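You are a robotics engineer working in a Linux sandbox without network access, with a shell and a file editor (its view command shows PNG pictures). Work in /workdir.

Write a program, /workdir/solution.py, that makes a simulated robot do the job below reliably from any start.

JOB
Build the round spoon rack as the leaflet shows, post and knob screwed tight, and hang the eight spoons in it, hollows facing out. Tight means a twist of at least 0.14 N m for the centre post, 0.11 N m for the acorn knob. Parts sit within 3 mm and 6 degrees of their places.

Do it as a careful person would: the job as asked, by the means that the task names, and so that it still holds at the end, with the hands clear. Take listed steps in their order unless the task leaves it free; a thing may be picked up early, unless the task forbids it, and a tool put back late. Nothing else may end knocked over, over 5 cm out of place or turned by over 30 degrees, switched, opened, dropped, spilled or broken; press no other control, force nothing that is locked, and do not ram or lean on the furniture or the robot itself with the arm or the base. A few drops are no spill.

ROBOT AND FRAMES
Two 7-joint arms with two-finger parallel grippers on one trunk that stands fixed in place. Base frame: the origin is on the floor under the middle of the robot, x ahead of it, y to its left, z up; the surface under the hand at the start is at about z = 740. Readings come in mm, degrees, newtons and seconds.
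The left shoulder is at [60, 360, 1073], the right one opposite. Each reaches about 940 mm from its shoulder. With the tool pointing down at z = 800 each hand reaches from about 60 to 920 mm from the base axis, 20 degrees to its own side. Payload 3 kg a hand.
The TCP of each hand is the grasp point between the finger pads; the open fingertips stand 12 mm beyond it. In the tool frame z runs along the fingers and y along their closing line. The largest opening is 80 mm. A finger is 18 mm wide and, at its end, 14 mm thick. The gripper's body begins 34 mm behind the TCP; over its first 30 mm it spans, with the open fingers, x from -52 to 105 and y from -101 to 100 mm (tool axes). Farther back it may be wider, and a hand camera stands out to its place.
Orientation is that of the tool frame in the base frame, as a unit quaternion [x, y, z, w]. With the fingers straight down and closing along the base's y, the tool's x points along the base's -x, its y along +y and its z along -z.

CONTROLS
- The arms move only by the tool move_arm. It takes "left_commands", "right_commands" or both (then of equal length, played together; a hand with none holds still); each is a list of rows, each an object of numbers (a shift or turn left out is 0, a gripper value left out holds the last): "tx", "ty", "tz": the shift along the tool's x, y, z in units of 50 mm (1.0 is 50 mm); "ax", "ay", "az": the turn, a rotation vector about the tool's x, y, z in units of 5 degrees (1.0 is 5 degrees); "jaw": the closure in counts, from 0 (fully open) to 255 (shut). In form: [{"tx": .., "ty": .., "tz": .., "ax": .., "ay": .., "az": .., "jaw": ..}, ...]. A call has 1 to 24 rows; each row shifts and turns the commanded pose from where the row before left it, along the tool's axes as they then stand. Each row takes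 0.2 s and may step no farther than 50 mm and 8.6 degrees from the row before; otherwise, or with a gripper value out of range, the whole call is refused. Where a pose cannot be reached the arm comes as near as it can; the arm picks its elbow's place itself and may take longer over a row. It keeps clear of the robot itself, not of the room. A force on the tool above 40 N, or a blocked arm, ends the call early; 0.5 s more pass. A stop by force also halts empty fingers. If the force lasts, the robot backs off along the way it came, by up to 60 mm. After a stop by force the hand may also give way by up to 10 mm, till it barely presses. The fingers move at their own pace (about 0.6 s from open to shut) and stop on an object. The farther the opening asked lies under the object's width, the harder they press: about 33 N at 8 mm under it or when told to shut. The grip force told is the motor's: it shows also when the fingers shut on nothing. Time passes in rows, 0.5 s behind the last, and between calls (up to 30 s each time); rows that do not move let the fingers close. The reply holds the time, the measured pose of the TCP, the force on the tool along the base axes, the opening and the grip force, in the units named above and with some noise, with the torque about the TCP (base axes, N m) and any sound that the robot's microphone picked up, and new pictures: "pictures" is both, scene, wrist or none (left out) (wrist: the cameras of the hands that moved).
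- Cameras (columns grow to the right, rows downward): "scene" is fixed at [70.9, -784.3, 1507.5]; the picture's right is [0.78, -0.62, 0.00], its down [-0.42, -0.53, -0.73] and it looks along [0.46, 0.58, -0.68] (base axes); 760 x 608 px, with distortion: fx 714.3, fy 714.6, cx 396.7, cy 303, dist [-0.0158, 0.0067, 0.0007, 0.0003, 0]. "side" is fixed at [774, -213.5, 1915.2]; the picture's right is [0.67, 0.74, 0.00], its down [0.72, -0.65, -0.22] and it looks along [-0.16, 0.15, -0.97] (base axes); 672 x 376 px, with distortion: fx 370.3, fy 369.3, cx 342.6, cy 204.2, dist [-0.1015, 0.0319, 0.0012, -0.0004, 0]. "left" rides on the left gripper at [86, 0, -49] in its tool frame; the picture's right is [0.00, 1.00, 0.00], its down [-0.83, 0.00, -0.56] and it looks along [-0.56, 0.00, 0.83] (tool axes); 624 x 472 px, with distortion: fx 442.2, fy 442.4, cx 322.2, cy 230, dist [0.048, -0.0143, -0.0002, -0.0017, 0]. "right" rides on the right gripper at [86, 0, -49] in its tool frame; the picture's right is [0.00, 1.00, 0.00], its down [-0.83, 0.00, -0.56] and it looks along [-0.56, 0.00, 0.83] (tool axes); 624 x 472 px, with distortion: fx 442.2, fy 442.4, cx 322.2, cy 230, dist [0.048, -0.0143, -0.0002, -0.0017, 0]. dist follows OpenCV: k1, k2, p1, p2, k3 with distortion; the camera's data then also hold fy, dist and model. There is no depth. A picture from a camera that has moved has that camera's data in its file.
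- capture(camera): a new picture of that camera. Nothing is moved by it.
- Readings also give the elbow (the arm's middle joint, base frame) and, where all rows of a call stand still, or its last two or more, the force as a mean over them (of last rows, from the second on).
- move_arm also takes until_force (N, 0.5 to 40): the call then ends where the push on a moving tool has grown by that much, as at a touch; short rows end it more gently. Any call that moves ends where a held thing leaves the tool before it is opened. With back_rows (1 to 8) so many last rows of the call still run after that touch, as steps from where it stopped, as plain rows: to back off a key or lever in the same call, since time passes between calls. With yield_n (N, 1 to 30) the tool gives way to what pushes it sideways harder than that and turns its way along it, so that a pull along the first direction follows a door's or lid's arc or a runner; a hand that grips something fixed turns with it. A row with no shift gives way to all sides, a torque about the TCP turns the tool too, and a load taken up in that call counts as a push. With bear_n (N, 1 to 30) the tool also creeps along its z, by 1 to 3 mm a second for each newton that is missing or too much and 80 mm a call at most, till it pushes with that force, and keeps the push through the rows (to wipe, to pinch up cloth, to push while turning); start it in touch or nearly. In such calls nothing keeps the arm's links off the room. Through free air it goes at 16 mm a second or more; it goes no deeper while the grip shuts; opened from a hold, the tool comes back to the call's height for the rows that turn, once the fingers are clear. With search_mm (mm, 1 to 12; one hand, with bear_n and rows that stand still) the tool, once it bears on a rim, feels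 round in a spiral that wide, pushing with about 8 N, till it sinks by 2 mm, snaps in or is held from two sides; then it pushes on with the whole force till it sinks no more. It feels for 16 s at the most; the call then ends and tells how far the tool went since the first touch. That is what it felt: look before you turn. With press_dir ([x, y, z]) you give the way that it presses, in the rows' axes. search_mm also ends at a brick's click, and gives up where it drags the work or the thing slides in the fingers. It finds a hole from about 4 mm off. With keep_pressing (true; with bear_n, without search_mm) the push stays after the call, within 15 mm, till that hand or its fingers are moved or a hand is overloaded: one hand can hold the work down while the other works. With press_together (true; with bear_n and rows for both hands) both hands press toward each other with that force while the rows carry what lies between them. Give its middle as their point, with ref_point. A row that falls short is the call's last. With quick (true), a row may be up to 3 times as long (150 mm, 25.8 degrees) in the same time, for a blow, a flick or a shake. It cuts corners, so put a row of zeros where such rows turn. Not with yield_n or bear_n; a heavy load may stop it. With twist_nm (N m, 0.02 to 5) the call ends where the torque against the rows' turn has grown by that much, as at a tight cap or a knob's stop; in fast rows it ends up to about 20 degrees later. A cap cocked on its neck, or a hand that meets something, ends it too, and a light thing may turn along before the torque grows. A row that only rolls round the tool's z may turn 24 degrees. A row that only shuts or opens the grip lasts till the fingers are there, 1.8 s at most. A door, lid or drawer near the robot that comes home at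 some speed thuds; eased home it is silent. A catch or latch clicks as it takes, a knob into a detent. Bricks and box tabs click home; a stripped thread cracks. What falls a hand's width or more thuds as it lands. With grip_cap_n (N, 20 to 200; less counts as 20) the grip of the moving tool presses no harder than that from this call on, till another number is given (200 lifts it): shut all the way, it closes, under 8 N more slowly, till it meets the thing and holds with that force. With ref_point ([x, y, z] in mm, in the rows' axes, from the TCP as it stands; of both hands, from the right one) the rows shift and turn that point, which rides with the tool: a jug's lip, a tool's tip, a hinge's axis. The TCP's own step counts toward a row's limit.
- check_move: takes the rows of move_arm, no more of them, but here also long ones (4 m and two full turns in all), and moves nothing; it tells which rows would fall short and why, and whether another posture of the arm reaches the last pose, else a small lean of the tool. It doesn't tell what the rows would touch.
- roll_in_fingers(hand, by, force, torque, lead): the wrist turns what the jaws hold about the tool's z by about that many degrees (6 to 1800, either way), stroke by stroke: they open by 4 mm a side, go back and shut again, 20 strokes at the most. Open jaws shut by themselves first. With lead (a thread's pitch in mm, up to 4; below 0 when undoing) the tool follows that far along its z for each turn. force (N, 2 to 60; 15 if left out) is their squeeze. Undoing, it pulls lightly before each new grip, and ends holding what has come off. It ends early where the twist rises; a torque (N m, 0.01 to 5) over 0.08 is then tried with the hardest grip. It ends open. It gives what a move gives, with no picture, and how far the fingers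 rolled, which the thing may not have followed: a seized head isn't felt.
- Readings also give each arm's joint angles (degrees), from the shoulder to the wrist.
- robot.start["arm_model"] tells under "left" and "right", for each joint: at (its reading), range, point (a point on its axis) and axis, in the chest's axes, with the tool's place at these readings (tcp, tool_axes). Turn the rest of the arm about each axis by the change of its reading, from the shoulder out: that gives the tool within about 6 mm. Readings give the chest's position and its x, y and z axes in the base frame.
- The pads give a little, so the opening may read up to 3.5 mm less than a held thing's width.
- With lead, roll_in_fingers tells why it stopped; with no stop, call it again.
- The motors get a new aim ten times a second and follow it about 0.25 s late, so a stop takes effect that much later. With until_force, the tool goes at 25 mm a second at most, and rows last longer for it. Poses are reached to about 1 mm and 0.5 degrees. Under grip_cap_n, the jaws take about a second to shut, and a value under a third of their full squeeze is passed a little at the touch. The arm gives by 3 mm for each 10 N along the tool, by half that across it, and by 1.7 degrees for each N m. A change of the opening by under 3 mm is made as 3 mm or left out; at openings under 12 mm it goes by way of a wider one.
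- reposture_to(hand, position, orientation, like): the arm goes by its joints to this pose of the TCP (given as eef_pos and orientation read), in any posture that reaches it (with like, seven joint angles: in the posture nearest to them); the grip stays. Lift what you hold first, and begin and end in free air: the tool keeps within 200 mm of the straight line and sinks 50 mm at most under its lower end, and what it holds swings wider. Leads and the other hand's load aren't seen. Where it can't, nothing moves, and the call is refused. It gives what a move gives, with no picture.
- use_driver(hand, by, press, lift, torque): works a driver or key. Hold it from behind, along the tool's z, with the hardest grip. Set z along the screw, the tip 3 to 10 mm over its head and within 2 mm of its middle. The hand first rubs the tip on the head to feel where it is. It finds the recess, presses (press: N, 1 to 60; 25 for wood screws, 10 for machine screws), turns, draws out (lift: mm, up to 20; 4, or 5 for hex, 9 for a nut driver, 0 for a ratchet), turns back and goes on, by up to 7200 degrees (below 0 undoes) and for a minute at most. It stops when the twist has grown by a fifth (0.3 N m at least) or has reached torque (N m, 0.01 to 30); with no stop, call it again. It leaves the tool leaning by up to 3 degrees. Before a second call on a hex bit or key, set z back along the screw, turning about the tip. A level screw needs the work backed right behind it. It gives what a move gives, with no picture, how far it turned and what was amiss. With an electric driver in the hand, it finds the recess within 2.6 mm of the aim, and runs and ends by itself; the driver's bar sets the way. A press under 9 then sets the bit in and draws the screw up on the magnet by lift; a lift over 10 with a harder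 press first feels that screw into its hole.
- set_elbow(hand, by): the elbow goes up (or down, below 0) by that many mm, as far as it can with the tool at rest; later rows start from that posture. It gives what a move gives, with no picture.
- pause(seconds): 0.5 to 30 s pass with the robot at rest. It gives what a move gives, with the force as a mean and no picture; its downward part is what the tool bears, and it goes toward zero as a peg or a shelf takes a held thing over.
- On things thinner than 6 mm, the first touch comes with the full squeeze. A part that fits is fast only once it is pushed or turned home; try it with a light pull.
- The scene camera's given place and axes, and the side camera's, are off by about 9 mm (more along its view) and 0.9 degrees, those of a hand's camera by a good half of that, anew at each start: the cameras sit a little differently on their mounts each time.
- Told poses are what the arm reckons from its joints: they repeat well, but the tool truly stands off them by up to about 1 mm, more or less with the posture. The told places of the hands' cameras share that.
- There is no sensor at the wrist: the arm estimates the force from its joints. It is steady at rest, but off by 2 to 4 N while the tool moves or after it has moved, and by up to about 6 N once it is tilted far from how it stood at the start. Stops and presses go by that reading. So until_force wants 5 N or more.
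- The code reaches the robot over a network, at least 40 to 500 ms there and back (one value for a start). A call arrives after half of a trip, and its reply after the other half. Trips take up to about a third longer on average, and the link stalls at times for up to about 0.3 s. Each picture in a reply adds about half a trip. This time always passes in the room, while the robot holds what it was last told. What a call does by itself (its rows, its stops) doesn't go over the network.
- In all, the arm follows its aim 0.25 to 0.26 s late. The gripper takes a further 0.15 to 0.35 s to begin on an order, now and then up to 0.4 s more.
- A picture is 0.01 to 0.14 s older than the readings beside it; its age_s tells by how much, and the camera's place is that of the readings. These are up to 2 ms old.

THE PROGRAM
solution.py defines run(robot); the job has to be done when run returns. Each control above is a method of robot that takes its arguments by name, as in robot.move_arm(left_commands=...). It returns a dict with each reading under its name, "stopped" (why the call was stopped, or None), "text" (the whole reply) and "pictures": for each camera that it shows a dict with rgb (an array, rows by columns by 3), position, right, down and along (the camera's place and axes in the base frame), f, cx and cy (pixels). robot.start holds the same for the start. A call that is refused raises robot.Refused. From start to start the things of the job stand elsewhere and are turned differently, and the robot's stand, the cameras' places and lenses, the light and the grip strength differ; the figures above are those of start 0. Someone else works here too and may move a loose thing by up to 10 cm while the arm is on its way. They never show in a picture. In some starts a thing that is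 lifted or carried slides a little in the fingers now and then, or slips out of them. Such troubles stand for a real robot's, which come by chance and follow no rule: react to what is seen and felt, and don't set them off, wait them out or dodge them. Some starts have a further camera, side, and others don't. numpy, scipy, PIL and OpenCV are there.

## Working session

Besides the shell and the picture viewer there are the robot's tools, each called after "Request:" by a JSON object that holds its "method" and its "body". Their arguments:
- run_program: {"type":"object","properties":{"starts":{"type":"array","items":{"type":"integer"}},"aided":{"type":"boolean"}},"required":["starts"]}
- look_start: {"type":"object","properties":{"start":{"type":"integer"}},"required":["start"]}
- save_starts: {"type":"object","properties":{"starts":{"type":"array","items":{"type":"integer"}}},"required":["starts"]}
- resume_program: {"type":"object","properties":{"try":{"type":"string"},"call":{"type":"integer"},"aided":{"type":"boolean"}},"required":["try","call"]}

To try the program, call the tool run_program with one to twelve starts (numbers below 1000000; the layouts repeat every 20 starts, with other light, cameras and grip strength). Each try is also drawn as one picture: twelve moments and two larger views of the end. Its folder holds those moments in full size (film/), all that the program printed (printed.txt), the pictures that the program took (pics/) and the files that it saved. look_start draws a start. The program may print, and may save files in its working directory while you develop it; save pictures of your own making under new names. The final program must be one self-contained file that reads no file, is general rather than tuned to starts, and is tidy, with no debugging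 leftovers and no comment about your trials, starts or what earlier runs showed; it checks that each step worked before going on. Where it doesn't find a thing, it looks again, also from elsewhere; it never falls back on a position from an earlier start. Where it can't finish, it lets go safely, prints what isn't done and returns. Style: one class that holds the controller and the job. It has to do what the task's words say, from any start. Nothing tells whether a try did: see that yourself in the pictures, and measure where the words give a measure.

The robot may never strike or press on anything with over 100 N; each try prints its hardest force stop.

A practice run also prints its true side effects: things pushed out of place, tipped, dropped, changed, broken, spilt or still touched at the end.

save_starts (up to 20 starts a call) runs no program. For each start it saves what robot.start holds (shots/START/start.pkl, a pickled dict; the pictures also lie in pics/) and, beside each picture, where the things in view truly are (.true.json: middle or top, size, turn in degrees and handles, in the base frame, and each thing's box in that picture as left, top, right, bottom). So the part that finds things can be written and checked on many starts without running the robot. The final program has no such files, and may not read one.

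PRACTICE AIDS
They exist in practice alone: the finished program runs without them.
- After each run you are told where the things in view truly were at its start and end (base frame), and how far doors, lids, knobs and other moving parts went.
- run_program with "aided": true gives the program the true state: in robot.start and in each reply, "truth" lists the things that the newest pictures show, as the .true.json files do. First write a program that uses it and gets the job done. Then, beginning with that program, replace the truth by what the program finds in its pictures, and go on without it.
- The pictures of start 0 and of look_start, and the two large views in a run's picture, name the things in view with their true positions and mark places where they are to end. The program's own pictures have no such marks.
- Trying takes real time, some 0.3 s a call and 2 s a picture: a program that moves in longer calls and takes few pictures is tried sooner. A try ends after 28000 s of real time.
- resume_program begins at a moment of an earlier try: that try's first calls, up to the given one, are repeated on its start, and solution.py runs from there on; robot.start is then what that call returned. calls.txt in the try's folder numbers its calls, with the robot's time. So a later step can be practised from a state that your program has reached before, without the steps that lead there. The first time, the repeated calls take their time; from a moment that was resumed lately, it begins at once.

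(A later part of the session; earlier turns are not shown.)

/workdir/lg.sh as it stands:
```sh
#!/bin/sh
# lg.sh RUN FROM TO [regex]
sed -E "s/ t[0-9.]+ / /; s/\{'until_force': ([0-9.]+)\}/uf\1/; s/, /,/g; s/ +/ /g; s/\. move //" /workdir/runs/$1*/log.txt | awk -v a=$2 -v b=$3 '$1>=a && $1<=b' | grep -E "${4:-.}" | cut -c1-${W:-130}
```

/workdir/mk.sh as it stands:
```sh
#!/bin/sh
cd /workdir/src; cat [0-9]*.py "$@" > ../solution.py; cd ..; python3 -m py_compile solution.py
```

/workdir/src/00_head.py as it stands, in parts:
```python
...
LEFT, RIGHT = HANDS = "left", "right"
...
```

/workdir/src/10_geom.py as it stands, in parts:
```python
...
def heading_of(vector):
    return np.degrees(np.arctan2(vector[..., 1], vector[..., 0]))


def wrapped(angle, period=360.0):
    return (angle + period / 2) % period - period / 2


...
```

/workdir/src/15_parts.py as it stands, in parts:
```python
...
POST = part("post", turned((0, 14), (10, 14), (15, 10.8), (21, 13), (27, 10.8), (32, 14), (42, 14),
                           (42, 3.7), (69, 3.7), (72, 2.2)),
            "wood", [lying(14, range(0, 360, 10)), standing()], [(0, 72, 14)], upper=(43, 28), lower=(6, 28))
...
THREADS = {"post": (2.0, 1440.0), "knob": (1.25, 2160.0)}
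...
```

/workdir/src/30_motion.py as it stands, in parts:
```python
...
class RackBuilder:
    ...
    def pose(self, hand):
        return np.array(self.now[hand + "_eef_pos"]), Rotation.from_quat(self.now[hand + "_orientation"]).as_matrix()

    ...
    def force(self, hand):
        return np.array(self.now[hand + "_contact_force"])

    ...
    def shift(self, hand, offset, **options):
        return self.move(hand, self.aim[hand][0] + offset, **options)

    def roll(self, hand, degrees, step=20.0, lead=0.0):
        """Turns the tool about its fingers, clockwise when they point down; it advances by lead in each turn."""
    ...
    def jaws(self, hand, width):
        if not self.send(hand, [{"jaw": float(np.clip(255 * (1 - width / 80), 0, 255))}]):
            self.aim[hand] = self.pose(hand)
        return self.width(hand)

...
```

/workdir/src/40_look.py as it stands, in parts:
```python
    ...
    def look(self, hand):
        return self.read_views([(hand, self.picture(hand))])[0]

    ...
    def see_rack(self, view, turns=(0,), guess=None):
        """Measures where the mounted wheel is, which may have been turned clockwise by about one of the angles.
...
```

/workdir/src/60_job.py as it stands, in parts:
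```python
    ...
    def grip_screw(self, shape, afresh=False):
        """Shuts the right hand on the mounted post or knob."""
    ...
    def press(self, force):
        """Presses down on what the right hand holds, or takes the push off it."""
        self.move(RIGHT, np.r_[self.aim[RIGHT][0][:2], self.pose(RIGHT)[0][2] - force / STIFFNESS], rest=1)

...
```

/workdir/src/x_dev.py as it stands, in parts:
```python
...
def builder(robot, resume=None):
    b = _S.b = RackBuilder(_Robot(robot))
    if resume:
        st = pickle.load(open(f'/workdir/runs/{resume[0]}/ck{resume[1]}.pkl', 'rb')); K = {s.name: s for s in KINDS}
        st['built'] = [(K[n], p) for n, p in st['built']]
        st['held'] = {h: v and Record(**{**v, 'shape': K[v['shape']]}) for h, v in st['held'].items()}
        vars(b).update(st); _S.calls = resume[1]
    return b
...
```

Request:
{"method": "resume_program", "body": {"try": "053_start158", "call": 269}}

```text
start 158: the program ran to its end; ended at 1112 s after 453 calls; force stops 3, the hardest at 65 N; side effects: none; picture: runs/056_start158/film.png
truly, at the start (base frame, mm): spoon rack foot middle [619.0, 73.0, 819.0], turned 42.0 degrees; large spoon wheel middle [618.0, -170.0, 753.0], turned -90.0 degrees; small crown wheel middle [465.0, -444.0, 751.0], turned 55.0 degrees; boxwood spindle middle [416.0, -69.0, 784.0], turned -89.0 degrees; boxwood spindle middle [417.0, -111.0, 784.0], turned -89.0 degrees; boxwood spindle middle [417.0, -153.0, 784.0], turned -89.0 degrees; boxwood spindle middle [418.0, -195.0, 784.0], turned -89.0 degrees; boxwood spindle middle [460.0, -68.0, 784.0], turned -89.0 degrees; boxwood spindle middle [461.0, -110.0, 784.0], turned -89.0 degrees; boxwood spindle middle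 [461.0, -152.0, 784.0], turned -89.0 degrees; boxwood spindle middle [462.0, -194.0, 784.0], turned -89.0 degrees; boxwood spoon middle [445.0, 416.0, 756.0], turned -96.0 degrees; boxwood spoon middle [439.0, 358.0, 756.0], turned -96.0 degrees; boxwood spoon middle [432.0, 301.0, 756.0], turned -96.0 degrees; boxwood spoon middle [426.0, 243.0, 756.0], turned -96.0 degrees; boxwood spoon middle [644.0, 390.0, 756.0], turned -93.0 degrees
truly, at the end (base frame, mm): spoon rack foot middle [633.0, 92.0, 819.0], turned -75.0 degrees; large spoon wheel middle [632.0, 91.0, 878.0], turned -152.0 degrees; small crown wheel middle [465.0, -444.0, 751.0], turned 55.0 degrees; boxwood spindle middle [416.0, -69.0, 784.0], turned -89.0 degrees; boxwood spindle middle [417.0, -111.0, 784.0], turned -89.0 degrees; boxwood spindle middle [417.0, -153.0, 784.0], turned -89.0 degrees; boxwood spindle middle [418.0, -195.0, 784.0], turned -89.0 degrees; boxwood spindle middle [460.0, -68.0, 784.0], turned -89.0 degrees; boxwood spindle middle [461.0, -110.0, 784.0], turned -89.0 degrees; boxwood spindle middle [461.0, -152.0, 784.0], turned -89.0 degrees; boxwood spindle middle [462.0, -194.0, 784.0], turned -89.0 degrees; boxwood spoon middle [445.0, 416.0, 756.0], turned -96.0 degrees; boxwood spoon middle [439.0, 358.0, 756.0], turned -96.0 degrees; boxwood spoon middle [432.0, 301.0, 756.0], turned -96.0 degrees; boxwood spoon middle [426.0, 243.0, 756.0], turned -96.0 degrees; boxwood spoon middle [644.0, 390.0, 756.0], turned -93.0 degrees
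None F -0.7 T -0.128 later -0.134 follow 0.0 sd 0.06 slid 0.1 [0.0, 0.0, 0.0, 0.0, 0.0, 0.0, 0.0, 0.0, 0.0, 0.0, 0.0, 0.0]
   stops at .8 .6 .45 .3 .2 [0, 0, 0, 0, 0]
0 F -0.0 T -0.108 later -0.084 follow 14.9 sd 0.07 slid 0.2 [15.0, 15.0, 15.0, 15.0, 15.0, 15.0, 15.0, 15.0, 15.0, 15.0, 15.0, 15.0]
   stops at .8 .6 .45 .3 .2 [0, 0, 0, 0, 1]
11 F 10.0 T 0.041 later 0.012 follow 12.1 sd 0.09 slid 0.6 [13.0, 14.0, 13.0, 14.0, 13.0, 14.0, 0.0, 7.0, 14.0, 14.0, 14.0, 14.0]
   stops at .8 .6 .45 .3 .2 [0, 0, 0, 0, 1]
18 F 16.4 T 0.161 later 0.077 follow 5.4 sd 0.15 slid 0.5 [11.0, 0.0, 3.0, 12.0, 14.0, 13.0, 0.0, 0.0, 0.0, -0.0, 12.0, -0.0]
   stops at .8 .6 .45 .3 .2 [0, 0, 0, 0, 1]
26 F 17.4 T 0.137 later 0.080 follow 5.2 sd 0.16 slid 4.7 [0.0, 8.0, 0.0, 2.0, 10.0, 0.0, 12.0, 10.0, 14.0, 2.0, 0.0, 5.0]
   stops at .8 .6 .45 .3 .2 [0, 0, 1, 1, 1]
33 F 16.5 T 0.084 later 0.036 follow 7.4 sd 0.17 slid 4.1 [1.0, 0.0, 3.0, 14.0, 14.0, 14.0, 2.0, 3.0, 0.0, 13.0, 9.0, 14.0]
   stops at .8 .6 .45 .3 .2 [0, 1, 0, 1, 1]
```

```bash
cd /workdir && grep -n 'STOP' runs/056_start158/log.txt | cut -c1-220; W=100 ./lg.sh 056_start158 400 560 | grep -v 'paus' | cut -c1-100 | head -130
```

```text
124: 390 . move r [617.5, 72.2, 933.7] F[-2.6, 3.7, 0.3] Tz-0.03 w25.4 q[54, 37, -20, 87, 14, 58, 71] t629.8 {'twist_nm': 0.2} STOP stopped in row 4 (right hand): the torque grew by the amount asked; the commanded pose i
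208: 471 . move r [618.2, 72.5, 933.7] F[-1.4, 2.7, 0.7] Tz-0.11 w25.4 q[53, 37, -19, 87, 14, 58, 73] t744.8 {'twist_nm': 0.2} STOP stopped in row 4 (right hand): the torque grew by the amount asked; the commanded pose i
292: 552 . move r [619.8, 71.5, 934.4] F[-1.7, 3.5, -0.7] Tz-0.22 w25.4 q[48, 36, -14, 87, 10, 57, 67] t861.2 {'twist_nm': 0.2} STOP stopped in row 2 (right hand): the torque grew by the amount asked; the commanded pose 
327: 585  . move r [618.8, 78.4, 933.0] F[-2.9, 1.5, 5.3] Tz-0.23 w25.7 q[29, 36, 11, 88, -8, 55, -63] t913.4  STOP stopped in row 2 (right hand): the force on the tool passed its limit at 52 N (the readings are from aft
362: 621 . move r [622.3, 79.0, 929.5] F[-3.0, 0.8, 0.7] Tz-0.09 w25.4 q[44, 36, -8, 88, 5, 54, 47] t967.6 {'twist_nm': 0.45} STOP stopped in row 3 (right hand): the torque grew by the amount asked; the commanded pose is
369: 627 . move r [623.1, 81.7, 929.2] F[-1.1, 2.9, -0.3] Tz-0.1 w25.4 q[45, 37, -9, 87, 5, 54, 51] t974.4 {'twist_nm': 0.3} STOP stopped in row 3 (right hand): the torque grew by the amount asked; the commanded pose is 
376: 633 . move r [623.7, 82.4, 929.4] F[-2.6, 2.8, 1.2] Tz-0.08 w25.4 q[45, 37, -8, 87, 5, 54, 52] t980.8 {'twist_nm': 0.2} STOP stopped in row 2 (right hand): the torque grew by the amount asked; the commanded pose is 
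403: 656  . move r [624.8, 83.3, 929.3] F[-2.9, 3.4, -1.4] Tz-0.16 w26.1 q[28, 39, 13, 84, -10, 57, -107] t1016.6  STOP stopped in row 2 (right hand): the force on the tool passed its limit at 65 N (the readings are from
419: 676  . move r [625.6, 87.5, 929.2] F[-0.7, 2.3, 4.9] Tz-0.1 w25.7 q[39, 38, -1, 85, 1, 56, -23] t1048.6  STOP stopped in row 2 (right hand): the force on the tool passed its limit at 56 N (the readings are from afte
439: 696 . move r [628.8, 90.0, 929.0] F[-2.8, -0.7, 3.5] Tz-0.05 w26.1 q[48, 39, -12, 84, 8, 55, 38] t1077.6 {'twist_nm': 0.6} STOP stopped in row 4 (right hand): the torque grew by the amount asked; the commanded pose 
453: 708 . move r [631.3, 91.0, 929.2] F[-6.3, 3.0, 2.2] Tz-0.36 w25.7 q[50, 39, -14, 84, 9, 54, 53] t1092.2 {'twist_nm': 0.3} STOP stopped in row 3 (right hand): the torque grew by the amount asked; the commanded pose i
460: 714 . move r [632.2, 92.1, 929.3] F[-5.9, 1.2, 3.4] Tz-0.34 w25.4 q[50, 39, -14, 84, 9, 54, 55] t1098.7 {'twist_nm': 0.2} STOP stopped in row 2 (right hand): the torque grew by the amount asked; the commanded pose i
 400 < check_rack = view400
 401 r [617.7,72.2,934.1] F[-1.6,-0.6,-0.3] Tz-0.05 w42.2 q[20,38,22,87,-16,58,-148] 
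 402 r [617.5,72.6,934.2] F[-1.6,-0.7,0.5] Tz-0.02 w25.4 q[20,38,22,87,-16,58,-148] 
 402 > press 11
 403 r [617.6,72.6,934.1] F[-4.7,-3.3,10.8] Tz0.02 w25.4 q[20,38,22,87,-16,58,-148] 
 404 r [618.6,73.0,933.8] F[-1.6,1.5,9.6] Tz0.06 w25.4 q[22,37,20,88,-14,57,-135] 
 407 r [618.4,72.9,933.6] F[0.2,2.0,8.1] Tz-0.04 w25.4 q[24,37,17,87,-12,57,-121] 
 410 r [618.6,72.9,933.6] F[-1.9,0.0,8.1] Tz0.03 w25.7 q[26,37,15,87,-10,57,-107] 
 412 > press 11
 413 r [618.6,72.9,933.6] F[-1.3,0.2,7.7] Tz0.04 w25.7 q[26,37,15,87,-10,57,-107] 
 414 r [618.2,72.8,933.6] F[-1.5,-1.1,9.6] Tz0.03 w25.7 q[28,36,12,88,-9,57,-92] 
 417 r [617.8,73.3,933.4] F[-3.0,-0.1,10.8] Tz-0.03 w25.7 q[30,36,10,88,-7,57,-79] 
 420 r [618.6,73.4,933.5] F[-1.8,2.0,10.7] Tz-0.06 w25.7 q[32,36,8,87,-5,57,-64] 
 422 > press 11
 423 r [618.6,73.4,933.5] F[-1.2,2.2,10.3] Tz-0.06 w25.7 q[32,36,8,87,-5,57,-64] 
 424 r [618.5,73.4,933.6] F[-2.5,2.1,10.9] Tz-0.03 w25.4 q[34,36,5,88,-4,56,-50] 
 427 r [618.5,73.1,933.5] F[-0.7,0.8,9.9] Tz0.01 w25.4 q[36,36,3,88,-2,56,-37] 
 430 r [618.9,72.8,933.4] F[-2.6,1.1,8.1] Tz0.05 w25.4 q[39,36,-1,88,1,56,-23] 
 432 > press 11
 433 r [618.9,72.8,933.4] F[-3.2,0.6,8.1] Tz-0.05 w25.4 q[39,36,-1,88,1,56,-23] 
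 434 r [618.8,73.1,933.4] F[-2.8,-0.8,11.9] Tz0.11 w25.4 q[41,36,-4,87,3,57,-9] 
 437 r [618.3,73.5,933.5] F[-3.6,1.6,11.8] Tz0.3 w25.4 q[43,36,-6,87,4,57,5] 
 440 r [619.0,73.3,933.6] F[-0.9,1.3,10.3] Tz0.06 w25.4 q[45,36,-8,87,6,57,19] 
 442 > press 0
 443 r [618.8,72.7,933.4] F[1.7,3.3,-0.2] Tz-0.15 w25.4 q[44,36,-8,87,6,57,19] 
 444 r [617.7,72.5,933.8] F[-0.5,1.5,0.4] Tz-0.26 w40.3 q[44,36,-8,88,6,57,19] 
 445 r [617.8,72.4,933.8] F[-0.5,1.3,0.5] Tz-0.28 w25.4 q[44,36,-8,88,6,57,19] 
 445 > press 11
 446 r [617.8,72.4,933.8] F[-3.8,-0.9,10.5] Tz-0.27 w25.4 q[44,36,-8,88,6,57,19] 
 447 r [618.6,73.2,933.5] F[0.1,0.8,9.3] Tz0.12 w25.4 q[46,36,-10,87,7,57,30] {'twist_nm': 0.8} 
 448 > press 0
 449 r [618.5,72.8,933.6] F[2.0,1.6,-0.2] Tz0.01 w25.4 q[46,36,-10,88,7,57,31] 
 450 r [617.5,72.8,933.4] F[-1.0,0.2,0.2] Tz-0.05 w40.3 q[46,36,-10,88,7,57,31] 
 451 r [617.5,72.9,933.5] F[-1.0,0.6,0.3] Tz-0.05 w25.4 q[46,36,-10,88,7,57,31] 
 451 > press 11
 452 r [617.5,72.9,933.5] F[-3.9,-1.9,10.2] Tz-0.04 w25.4 q[46,36,-10,88,7,57,31] 
 453 r [618.0,72.8,933.4] F[-0.3,0.9,9.1] Tz-0.08 w25.4 q[48,36,-12,88,8,56,42] {'twist_nm': 0.6} 
 454 > press 0
 455 r [617.8,72.6,933.5] F[1.3,1.1,0.5] Tz-0.21 w25.4 q[48,36,-12,88,9,56,42] 
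 456 r [617.6,72.7,933.9] F[-1.2,0.2,1.2] Tz-0.32 w40.3 q[47,36,-12,87,9,57,42] 
 457 r [617.6,72.5,933.8] F[-1.3,0.1,1.1] Tz-0.32 w25.4 q[47,36,-12,87,9,57,42] 
 457 > press 11
 458 r [617.6,72.5,933.8] F[-4.5,-2.2,11.4] Tz-0.28 w25.4 q[47,36,-12,87,9,57,42] 
 459 r [618.0,73.2,933.6] F[-2.4,0.3,8.3] Tz0.14 w25.4 q[49,36,-14,87,10,57,53] {'twist_nm': 0.45} 
 460 > press 0
 461 r [617.8,72.7,933.6] F[-0.6,1.8,-1.0] Tz-0.1 w25.4 q[49,36,-14,88,10,57,53] 
 462 r [617.8,72.8,935.0] F[-1.8,1.0,-1.5] Tz-0.12 w40.3 q[49,36,-14,87,10,58,53] 
 463 r [617.7,72.7,933.5] F[-2.9,2.0,-1.4] Tz0.0 w25.4 q[49,37,-14,87,10,57,53] 
 463 > press 11
 464 r [617.7,72.7,933.5] F[-6.0,-0.7,8.7] Tz0.04 w25.4 q[49,37,-14,87,10,57,53] 
 465 r [618.5,73.1,933.6] F[-3.0,1.4,8.7] Tz0.01 w25.4 q[52,37,-18,87,12,57,63] {'twist_nm': 0.3} 
 466 > press 0
 467 r [618.3,72.9,933.6] F[-0.3,2.6,-0.6] Tz-0.11 w25.4 q[52,37,-18,87,12,57,64] 
 468 r [617.4,72.3,933.6] F[-3.1,1.1,0.2] Tz-0.19 w40.3 q[52,37,-18,88,12,57,64] 
 469 r [617.5,72.5,933.6] F[-2.3,2.1,0.2] Tz-0.11 w25.4 q[52,37,-18,88,12,57,64] 
 469 > press 11
 470 r [617.5,72.5,933.6] F[-6.3,-0.7,10.3] Tz-0.08 w25.4 q[52,37,-18,87,12,58,64] 
 471 r [618.2,72.5,933.7] F[-1.4,2.7,0.7] Tz-0.11 w25.4 q[53,37,-19,87,14,58,73] {'twist_nm': 0.2} S
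 472 > press 0
 473 r [618.2,72.5,933.7] F[-1.7,3.0,-0.3] Tz-0.09 w25.4 q[53,37,-19,87,14,58,73] 
 474 r [618.2,72.4,933.6] F[-0.4,1.6,-0.3] Tz-0.08 w42.2 q[53,37,-19,87,14,58,72] 
 475 r [618.6,72.2,993.1] F[-1.1,2.4,-1.5] Tz-0.25 w42.2 q[53,33,-20,84,12,64,73] 
 475 > find_rack
 476 . repo r [641.8,33.1,1026.1] F[0.3,1.3,0.5] Tz-0.18 w42.2 q[39,33,-18,82,45,76,68] 
 477 < find_rack = view477
 477 > grip_screw post afresh=True
 478 r [641.9,33.1,1026.1] F[0.3,1.4,0.5] Tz-0.17 w42.2 q[39,33,-18,82,45,76,68] 
 478 > wind_back (([620.0,70.8,934.0],<x0.0 z[0.0,0.0,-57.3]>),([620.0,70.8,934.0],<x15.0 z[0.0,0.0,
 479 . repo r [611.6,34.6,1028.5] F[-1.4,2.2,-0.1] Tz-0.29 w42.2 q[26,28,10,84,3,72,-96] 
 480 . repo r [620.4,70.2,983.8] F[-3.0,1.1,0.0] Tz-0.14 w42.2 q[17,36,26,84,-17,64,-148] 
 480 < wind_back = 1
 480 > check_rack
 481 < check_rack = view481
 482 r [620.3,71.0,933.8] F[-0.3,1.8,0.5] Tz0.0 w42.2 q[18,39,25,86,-18,59,-147] 
 483 r [620.5,70.3,934.1] F[-0.7,1.6,0.1] Tz0.0 w25.4 q[18,39,25,87,-18,59,-148] 
 483 > press 18
 484 r [620.5,70.4,933.9] F[-6.3,-3.4,17.9] Tz0.04 w25.4 q[18,39,25,87,-18,58,-147] 
 485 r [621.8,72.0,933.5] F[0.2,0.6,15.4] Tz0.34 w25.4 q[20,38,23,87,-17,58,-134] 
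 488 r [621.7,72.0,933.6] F[-2.9,0.5,15.6] Tz-0.03 w25.4 q[22,38,20,87,-15,58,-120] 
 491 r [621.4,71.9,933.6] F[-4.5,0.5,17.1] Tz0.01 w25.4 q[23,37,18,87,-13,57,-106] 
 493 > press 18
 494 r [621.4,71.9,933.6] F[-4.1,0.4,17.4] Tz-0.12 w25.4 q[23,37,18,87,-13,57,-106] 
 495 r [621.3,71.7,933.5] F[-3.8,0.7,14.6] Tz0.06 w25.4 q[25,37,16,87,-11,57,-92] 
 498 r [621.8,72.3,933.5] F[-4.4,-0.2,12.7] Tz0.13 w25.4 q[27,37,13,87,-9,57,-78] 
 501 r [621.5,72.2,933.5] F[-3.7,-2.2,16.5] Tz0.37 w25.4 q[29,36,11,87,-7,57,-64] 
 503 > press 18
 504 r [621.5,72.2,933.5] F[-3.1,-1.4,15.9] Tz0.21 w25.4 q[29,37,11,87,-8,57,-64] 
 505 r [621.5,72.0,933.6] F[-4.0,-2.3,18.1] Tz0.04 w25.7 q[31,36,8,87,-6,57,-50] 
 508 r [621.4,72.2,933.6] F[-4.2,-3.1,19.2] Tz0.32 w25.4 q[33,36,6,87,-4,56,-36] 
 511 r [621.4,72.3,933.6] F[-3.0,-1.8,16.7] Tz-0.01 w25.7 q[35,36,3,87,-2,56,-22] 
 513 > press 18
 514 r [621.4,72.3,933.5] F[-2.7,0.1,16.8] Tz-0.2 w25.7 q[35,36,3,87,-2,56,-21] 
 515 r [621.5,72.5,933.6] F[-3.6,1.2,18.8] Tz0.39 w25.4 q[37,36,1,87,-1,57,-8] 
 518 r [621.8,71.5,933.5] F[-0.1,4.7,16.4] Tz0.24 w25.4 q[39,36,-2,87,1,56,6] 
 521 r [621.8,71.5,933.6] F[-1.0,2.7,15.4] Tz0.07 w25.7 q[41,36,-4,88,3,56,20] 
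 523 > press 0
 524 r [621.0,70.5,934.0] F[2.3,4.8,-0.5] Tz-0.14 w25.4 q[41,36,-4,88,3,56,21] 
 525 r [620.0,70.5,934.1] F[-1.3,2.6,-1.2] Tz-0.18 w39.6 q[41,36,-4,87,3,57,21] 
 526 r [619.9,70.9,934.1] F[-1.8,4.4,-1.3] Tz-0.2 w25.4 q[41,36,-4,87,3,57,21] 
 526 > press 18
 527 r [619.9,71.0,934.0] F[-8.8,-0.4,17.4] Tz-0.24 w25.4 q[42,36,-6,88,4,56,20] 
 528 r [621.5,71.7,933.6] F[-3.9,1.6,15.3] Tz0.35 w25.4 q[44,36,-8,87,6,56,31] {'twist_nm': 0.8} 
 529 > press 0
 530 r [621.1,70.2,933.5] F[-0.6,3.0,0.0] Tz-0.18 w25.4 q[44,36,-8,87,6,57,31] 
 531 r [620.7,71.2,934.1] F[-2.2,1.8,-0.8] Tz-0.08 w40.3 q[44,36,-8,87,5,57,32] 
 532 r [620.8,69.9,933.9] F[-2.7,-1.3,-0.7] Tz-0.16 w25.4 q[44,36,-8,87,5,57,32] 
 532 > press 18
 533 r [620.8,70.0,933.8] F[-8.2,-5.9,16.3] Tz-0.08 w25.4 q[44,36,-8,87,5,57,32] 
 534 r [621.1,72.6,933.5] F[-2.5,1.6,15.6] Tz0.27 w25.4 q[46,36,-10,87,7,57,42] {'twist_nm': 0.6} 
 535 > press 0
 536 r [620.4,71.2,933.5] F[0.3,4.3,-0.8] Tz-0.2 w25.4 q[45,36,-10,87,7,57,43] 
 537 r [620.5,70.3,934.5] F[-0.7,1.7,-0.4] Tz-0.24 w40.3 q[45,36,-10,87,7,57,43] 
 538 r [620.5,71.0,934.5] F[-0.5,4.2,-0.9] Tz-0.2 w25.4 q[45,36,-10,87,7,57,43] 
 538 > press 18
 539 r [620.7,71.2,934.3] F[-6.2,-1.3,13.8] Tz-0.13 w25.4 q[45,36,-10,87,7,57,42] 
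 540 r [621.8,71.3,933.4] F[-2.9,-0.9,14.2] Tz0.14 w25.4 q[47,36,-12,87,8,57,53] {'twist_nm': 0.45} 
 541 > press 0
 542 r [620.1,71.8,934.4] F[-1.9,-0.2,-3.4] Tz-0.24 w25.4 q[47,36,-12,87,8,57,54] 
 543 r [620.6,70.6,935.7] F[-1.7,-0.6,-0.6] Tz-0.15 w40.3 q[47,36,-12,87,8,58,54] 
 544 r [620.6,70.4,935.6] F[-1.9,-0.9,-0.6] Tz-0.12 w25.4 q[47,36,-12,87,8,58,54] 
 544 > press 18
 545 r [620.6,70.4,935.5] F[-6.9,-4.9,14.7] Tz-0.06 w25.4 q[47,36,-12,87,8,57,54] 
 546 r [621.6,71.7,934.6] F[-1.3,0.6,11.3] Tz-0.17 w25.4 q[48,37,-13,87,10,57,65] {'twist_nm': 0.3} 
 547 > press 0
 548 r [620.3,69.8,934.4] F[-0.4,0.2,-7.0] Tz-0.21 w25.4 q[48,36,-14,88,9,57,65] 
 549 r [620.4,69.8,934.5] F[-0.9,-0.2,-0.3] Tz-0.18 w40.3 q[48,36,-14,88,9,57,65] 
 550 r [620.3,69.7,934.3] F[-0.7,-0.3,-0.6] Tz-0.17 w25.4 q[48,36,-14,88,9,57,65] 
 550 > press 18
 551 r [620.4,69.8,934.3] F[-5.7,-5.8,13.5] Tz-0.11 w25.4 q[48,36,-13,87,9,57,65] 
 552 r [619.8,71.5,934.4] F[-1.7,3.5,-0.7] Tz-0.22 w25.4 q[48,36,-14,87,10,57,67] {'twist_nm': 0.2} 
```

```bash
cd /workdir && grep -n '> tighten\|> start_thread' runs/053_start158/log.txt; cat > src/x9.py <<'E'
def run(robot):
    b = builder(robot, ('053_start158', 199))
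    shape = POST
    def tz(): return b.now['right_wrist_torque'][2]
    def truth(tag):
        T = {}
        for cam in ('scene', 'right'):
            for t in b.robot.capture(camera=cam)['truth']:
                T.setdefault(t['name'], t)
        g = lambda k: next((t for n, t in T.items() if k in n), None)
        a = {k: g(k) and [v for n, v in g(k).items() if 'turn' in n or 'yaw' in n][0] for k in ('foot', 'large', 'post')}
        if not hasattr(truth, 'x'): truth.x = 1; print(g('post'))
        print(tag, 'F %.1f T %.2f' % (b.force(RIGHT)[2], tz()), a, 'post-foot', a['post'] is not None and round(wrapped(a['post'] - a['foot']), 1), 'wheel-foot', round(wrapped(a['large'] - a['foot']), 1), 'hand-post', a['post'] is not None and round(wrapped(heading_of(b.pose(RIGHT)[1][:, 0]) - a['post']), 1))
    name, width, (pitch, run) = shape.name, shape.upper[1], THREADS[shape.name]
    b.grip_screw(shape, afresh=True)
    run -= 45
    while (stroke := min(240, run - b.driven[name])) > 1:
        b.press(5); b.roll(RIGHT, stroke, 16, pitch); b.driven[name] += stroke; b.press(0)
        b.jaws(RIGHT, width + 12); b.roll(RIGHT, -stroke, 23.5); b.see_rack(b.look(RIGHT), (0, 5, 10, 15)); b.grip_screw(shape)
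    truth('start')
    for push in (-2, -2, -2, -2, -2, -2, 0, 0, 5, 5, 11, 11, 11, 16, 16, 16):
        b.press(push); b.roll(RIGHT, 15, 4); truth(push)
    b.press(0); b.jaws(RIGHT, 42); b.shift(RIGHT, 60 * Z, step=15); truth('end')
E
./mk.sh x_dev.py x9.py
```

```text
254: 172   > start_thread post
302: 199   > tighten post
982: 549   > start_thread knob
1031: 577   > tighten knob
```

Request:
{"method": "resume_program", "body": {"try": "053_start158", "call": 199, "aided": true}}

```text
start 158: the program ran to its end; ended at 458 s after 117 calls; force stops 0; side effects: none; picture: runs/057_start158/film.png
truly, at the start (base frame, mm): spoon rack foot middle [619.0, 73.0, 819.0], turned 42.0 degrees; large spoon wheel middle [618.0, -170.0, 753.0], turned -90.0 degrees; small crown wheel middle [465.0, -444.0, 751.0], turned 55.0 degrees; boxwood spindle middle [416.0, -69.0, 784.0], turned -89.0 degrees; boxwood spindle middle [417.0, -111.0, 784.0], turned -89.0 degrees; boxwood spindle middle [417.0, -153.0, 784.0], turned -89.0 degrees; boxwood spindle middle [418.0, -195.0, 784.0], turned -89.0 degrees; boxwood spindle middle [460.0, -68.0, 784.0], turned -89.0 degrees; boxwood spindle middle [461.0, -110.0, 784.0], turned -89.0 degrees; boxwood spindle middle [461.0, -152.0, 784.0], turned -89.0 degrees; boxwood spindle middle [462.0, -194.0, 784.0], turned -89.0 degrees; boxwood spoon middle [445.0, 416.0, 756.0], turned -96.0 degrees; boxwood spoon middle [439.0, 358.0, 756.0], turned -96.0 degrees; boxwood spoon middle [432.0, 301.0, 756.0], turned -96.0 degrees; boxwood spoon middle [426.0, 243.0, 756.0], turned -96.0 degrees; boxwood spoon middle [644.0, 390.0, 756.0], turned -93.0 degrees
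truly, at the end (base frame, mm): spoon rack foot middle [618.0, 74.0, 819.0], turned -124.0 degrees; large spoon wheel middle [618.0, 74.0, 878.0], turned 131.0 degrees; small crown wheel middle [465.0, -444.0, 751.0], turned 55.0 degrees; boxwood spindle middle [416.0, -69.0, 784.0], turned -89.0 degrees; boxwood spindle middle [417.0, -111.0, 784.0], turned -89.0 degrees; boxwood spindle middle [417.0, -153.0, 784.0], turned -89.0 degrees; boxwood spindle middle [418.0, -195.0, 784.0], turned -89.0 degrees; boxwood spindle middle [460.0, -68.0, 784.0], turned -89.0 degrees; boxwood spindle middle [461.0, -110.0, 784.0], turned -89.0 degrees; boxwood spindle middle [461.0, -152.0, 784.0], turned -89.0 degrees; boxwood spindle middle [462.0, -194.0, 784.0], turned -89.0 degrees; boxwood spoon middle [445.0, 416.0, 756.0], turned -96.0 degrees; boxwood spoon middle [439.0, 358.0, 756.0], turned -96.0 degrees; boxwood spoon middle [432.0, 301.0, 756.0], turned -96.0 degrees; boxwood spoon middle [426.0, 243.0, 756.0], turned -96.0 degrees; boxwood spoon middle [644.0, 390.0, 756.0], turned -93.0 degrees
None
start F 0.5 T -0.12 {'foot': 42.0, 'large': -68.0, 'post': None} post-foot False wheel-foot -110.0 hand-post False
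-2 F -3.3 T -0.13 {'foot': 42.0, 'large': -68.0, 'post': None} post-foot False wheel-foot -110.0 hand-post False
-2 F -2.1 T -0.12 {'foot': 38.0, 'large': -72.0, 'post': None} post-foot False wheel-foot -110.0 hand-post False
-2 F -4.2 T -0.23 {'foot': 24.0, 'large': -85.0, 'post': None} post-foot False wheel-foot -109.0 hand-post False
-2 F -3.5 T -0.17 {'foot': 10.0, 'large': -99.0, 'post': None} post-foot False wheel-foot -109.0 hand-post False
-2 F -6.2 T -0.08 {'foot': -4.0, 'large': -113.0, 'post': None} post-foot False wheel-foot -109.0 hand-post False
-2 F -4.0 T -0.05 {'foot': -18.0, 'large': -127.0, 'post': None} post-foot False wheel-foot -109.0 hand-post False
0 F 0.1 T -0.17 {'foot': -28.0, 'large': -137.0, 'post': None} post-foot False wheel-foot -109.0 hand-post False
0 F -0.3 T -0.09 {'foot': -43.0, 'large': -151.0, 'post': None} post-foot False wheel-foot -108.0 hand-post False
5 F 3.6 T 0.11 {'foot': -48.0, 'large': -156.0, 'post': None} post-foot False wheel-foot -108.0 hand-post False
5 F 4.3 T 0.08 {'foot': -62.0, 'large': -170.0, 'post': None} post-foot False wheel-foot -108.0 hand-post False
11 F 9.3 T 0.14 {'foot': -76.0, 'large': 177.0, 'post': None} post-foot False wheel-foot -107.0 hand-post False
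11 F 9.5 T 0.09 {'foot': -89.0, 'large': 164.0, 'post': None} post-foot False wheel-foot -107.0 hand-post False
11 F 8.9 T 0.17 {'foot': -104.0, 'large': 150.0, 'post': None} post-foot False wheel-foot -106.0 hand-post False
16 F 13.5 T 0.08 {'foot': -117.0, 'large': 137.0, 'post': None} post-foot False wheel-foot -106.0 hand-post False
16 F 14.3 T 0.08 {'foot': -117.0, 'large': 137.0, 'post': None} post-foot False wheel-foot -106.0 hand-post False
16 F 15.4 T 0.14 {'foot': -124.0, 'large': 132.0, 'post': None} post-foot False wheel-foot -104.0 hand-post False
end F -0.7 T -0.10 {'foot': -124.0, 'large': 131.0, 'post': None} post-foot False wheel-foot -105.0 hand-post False
```

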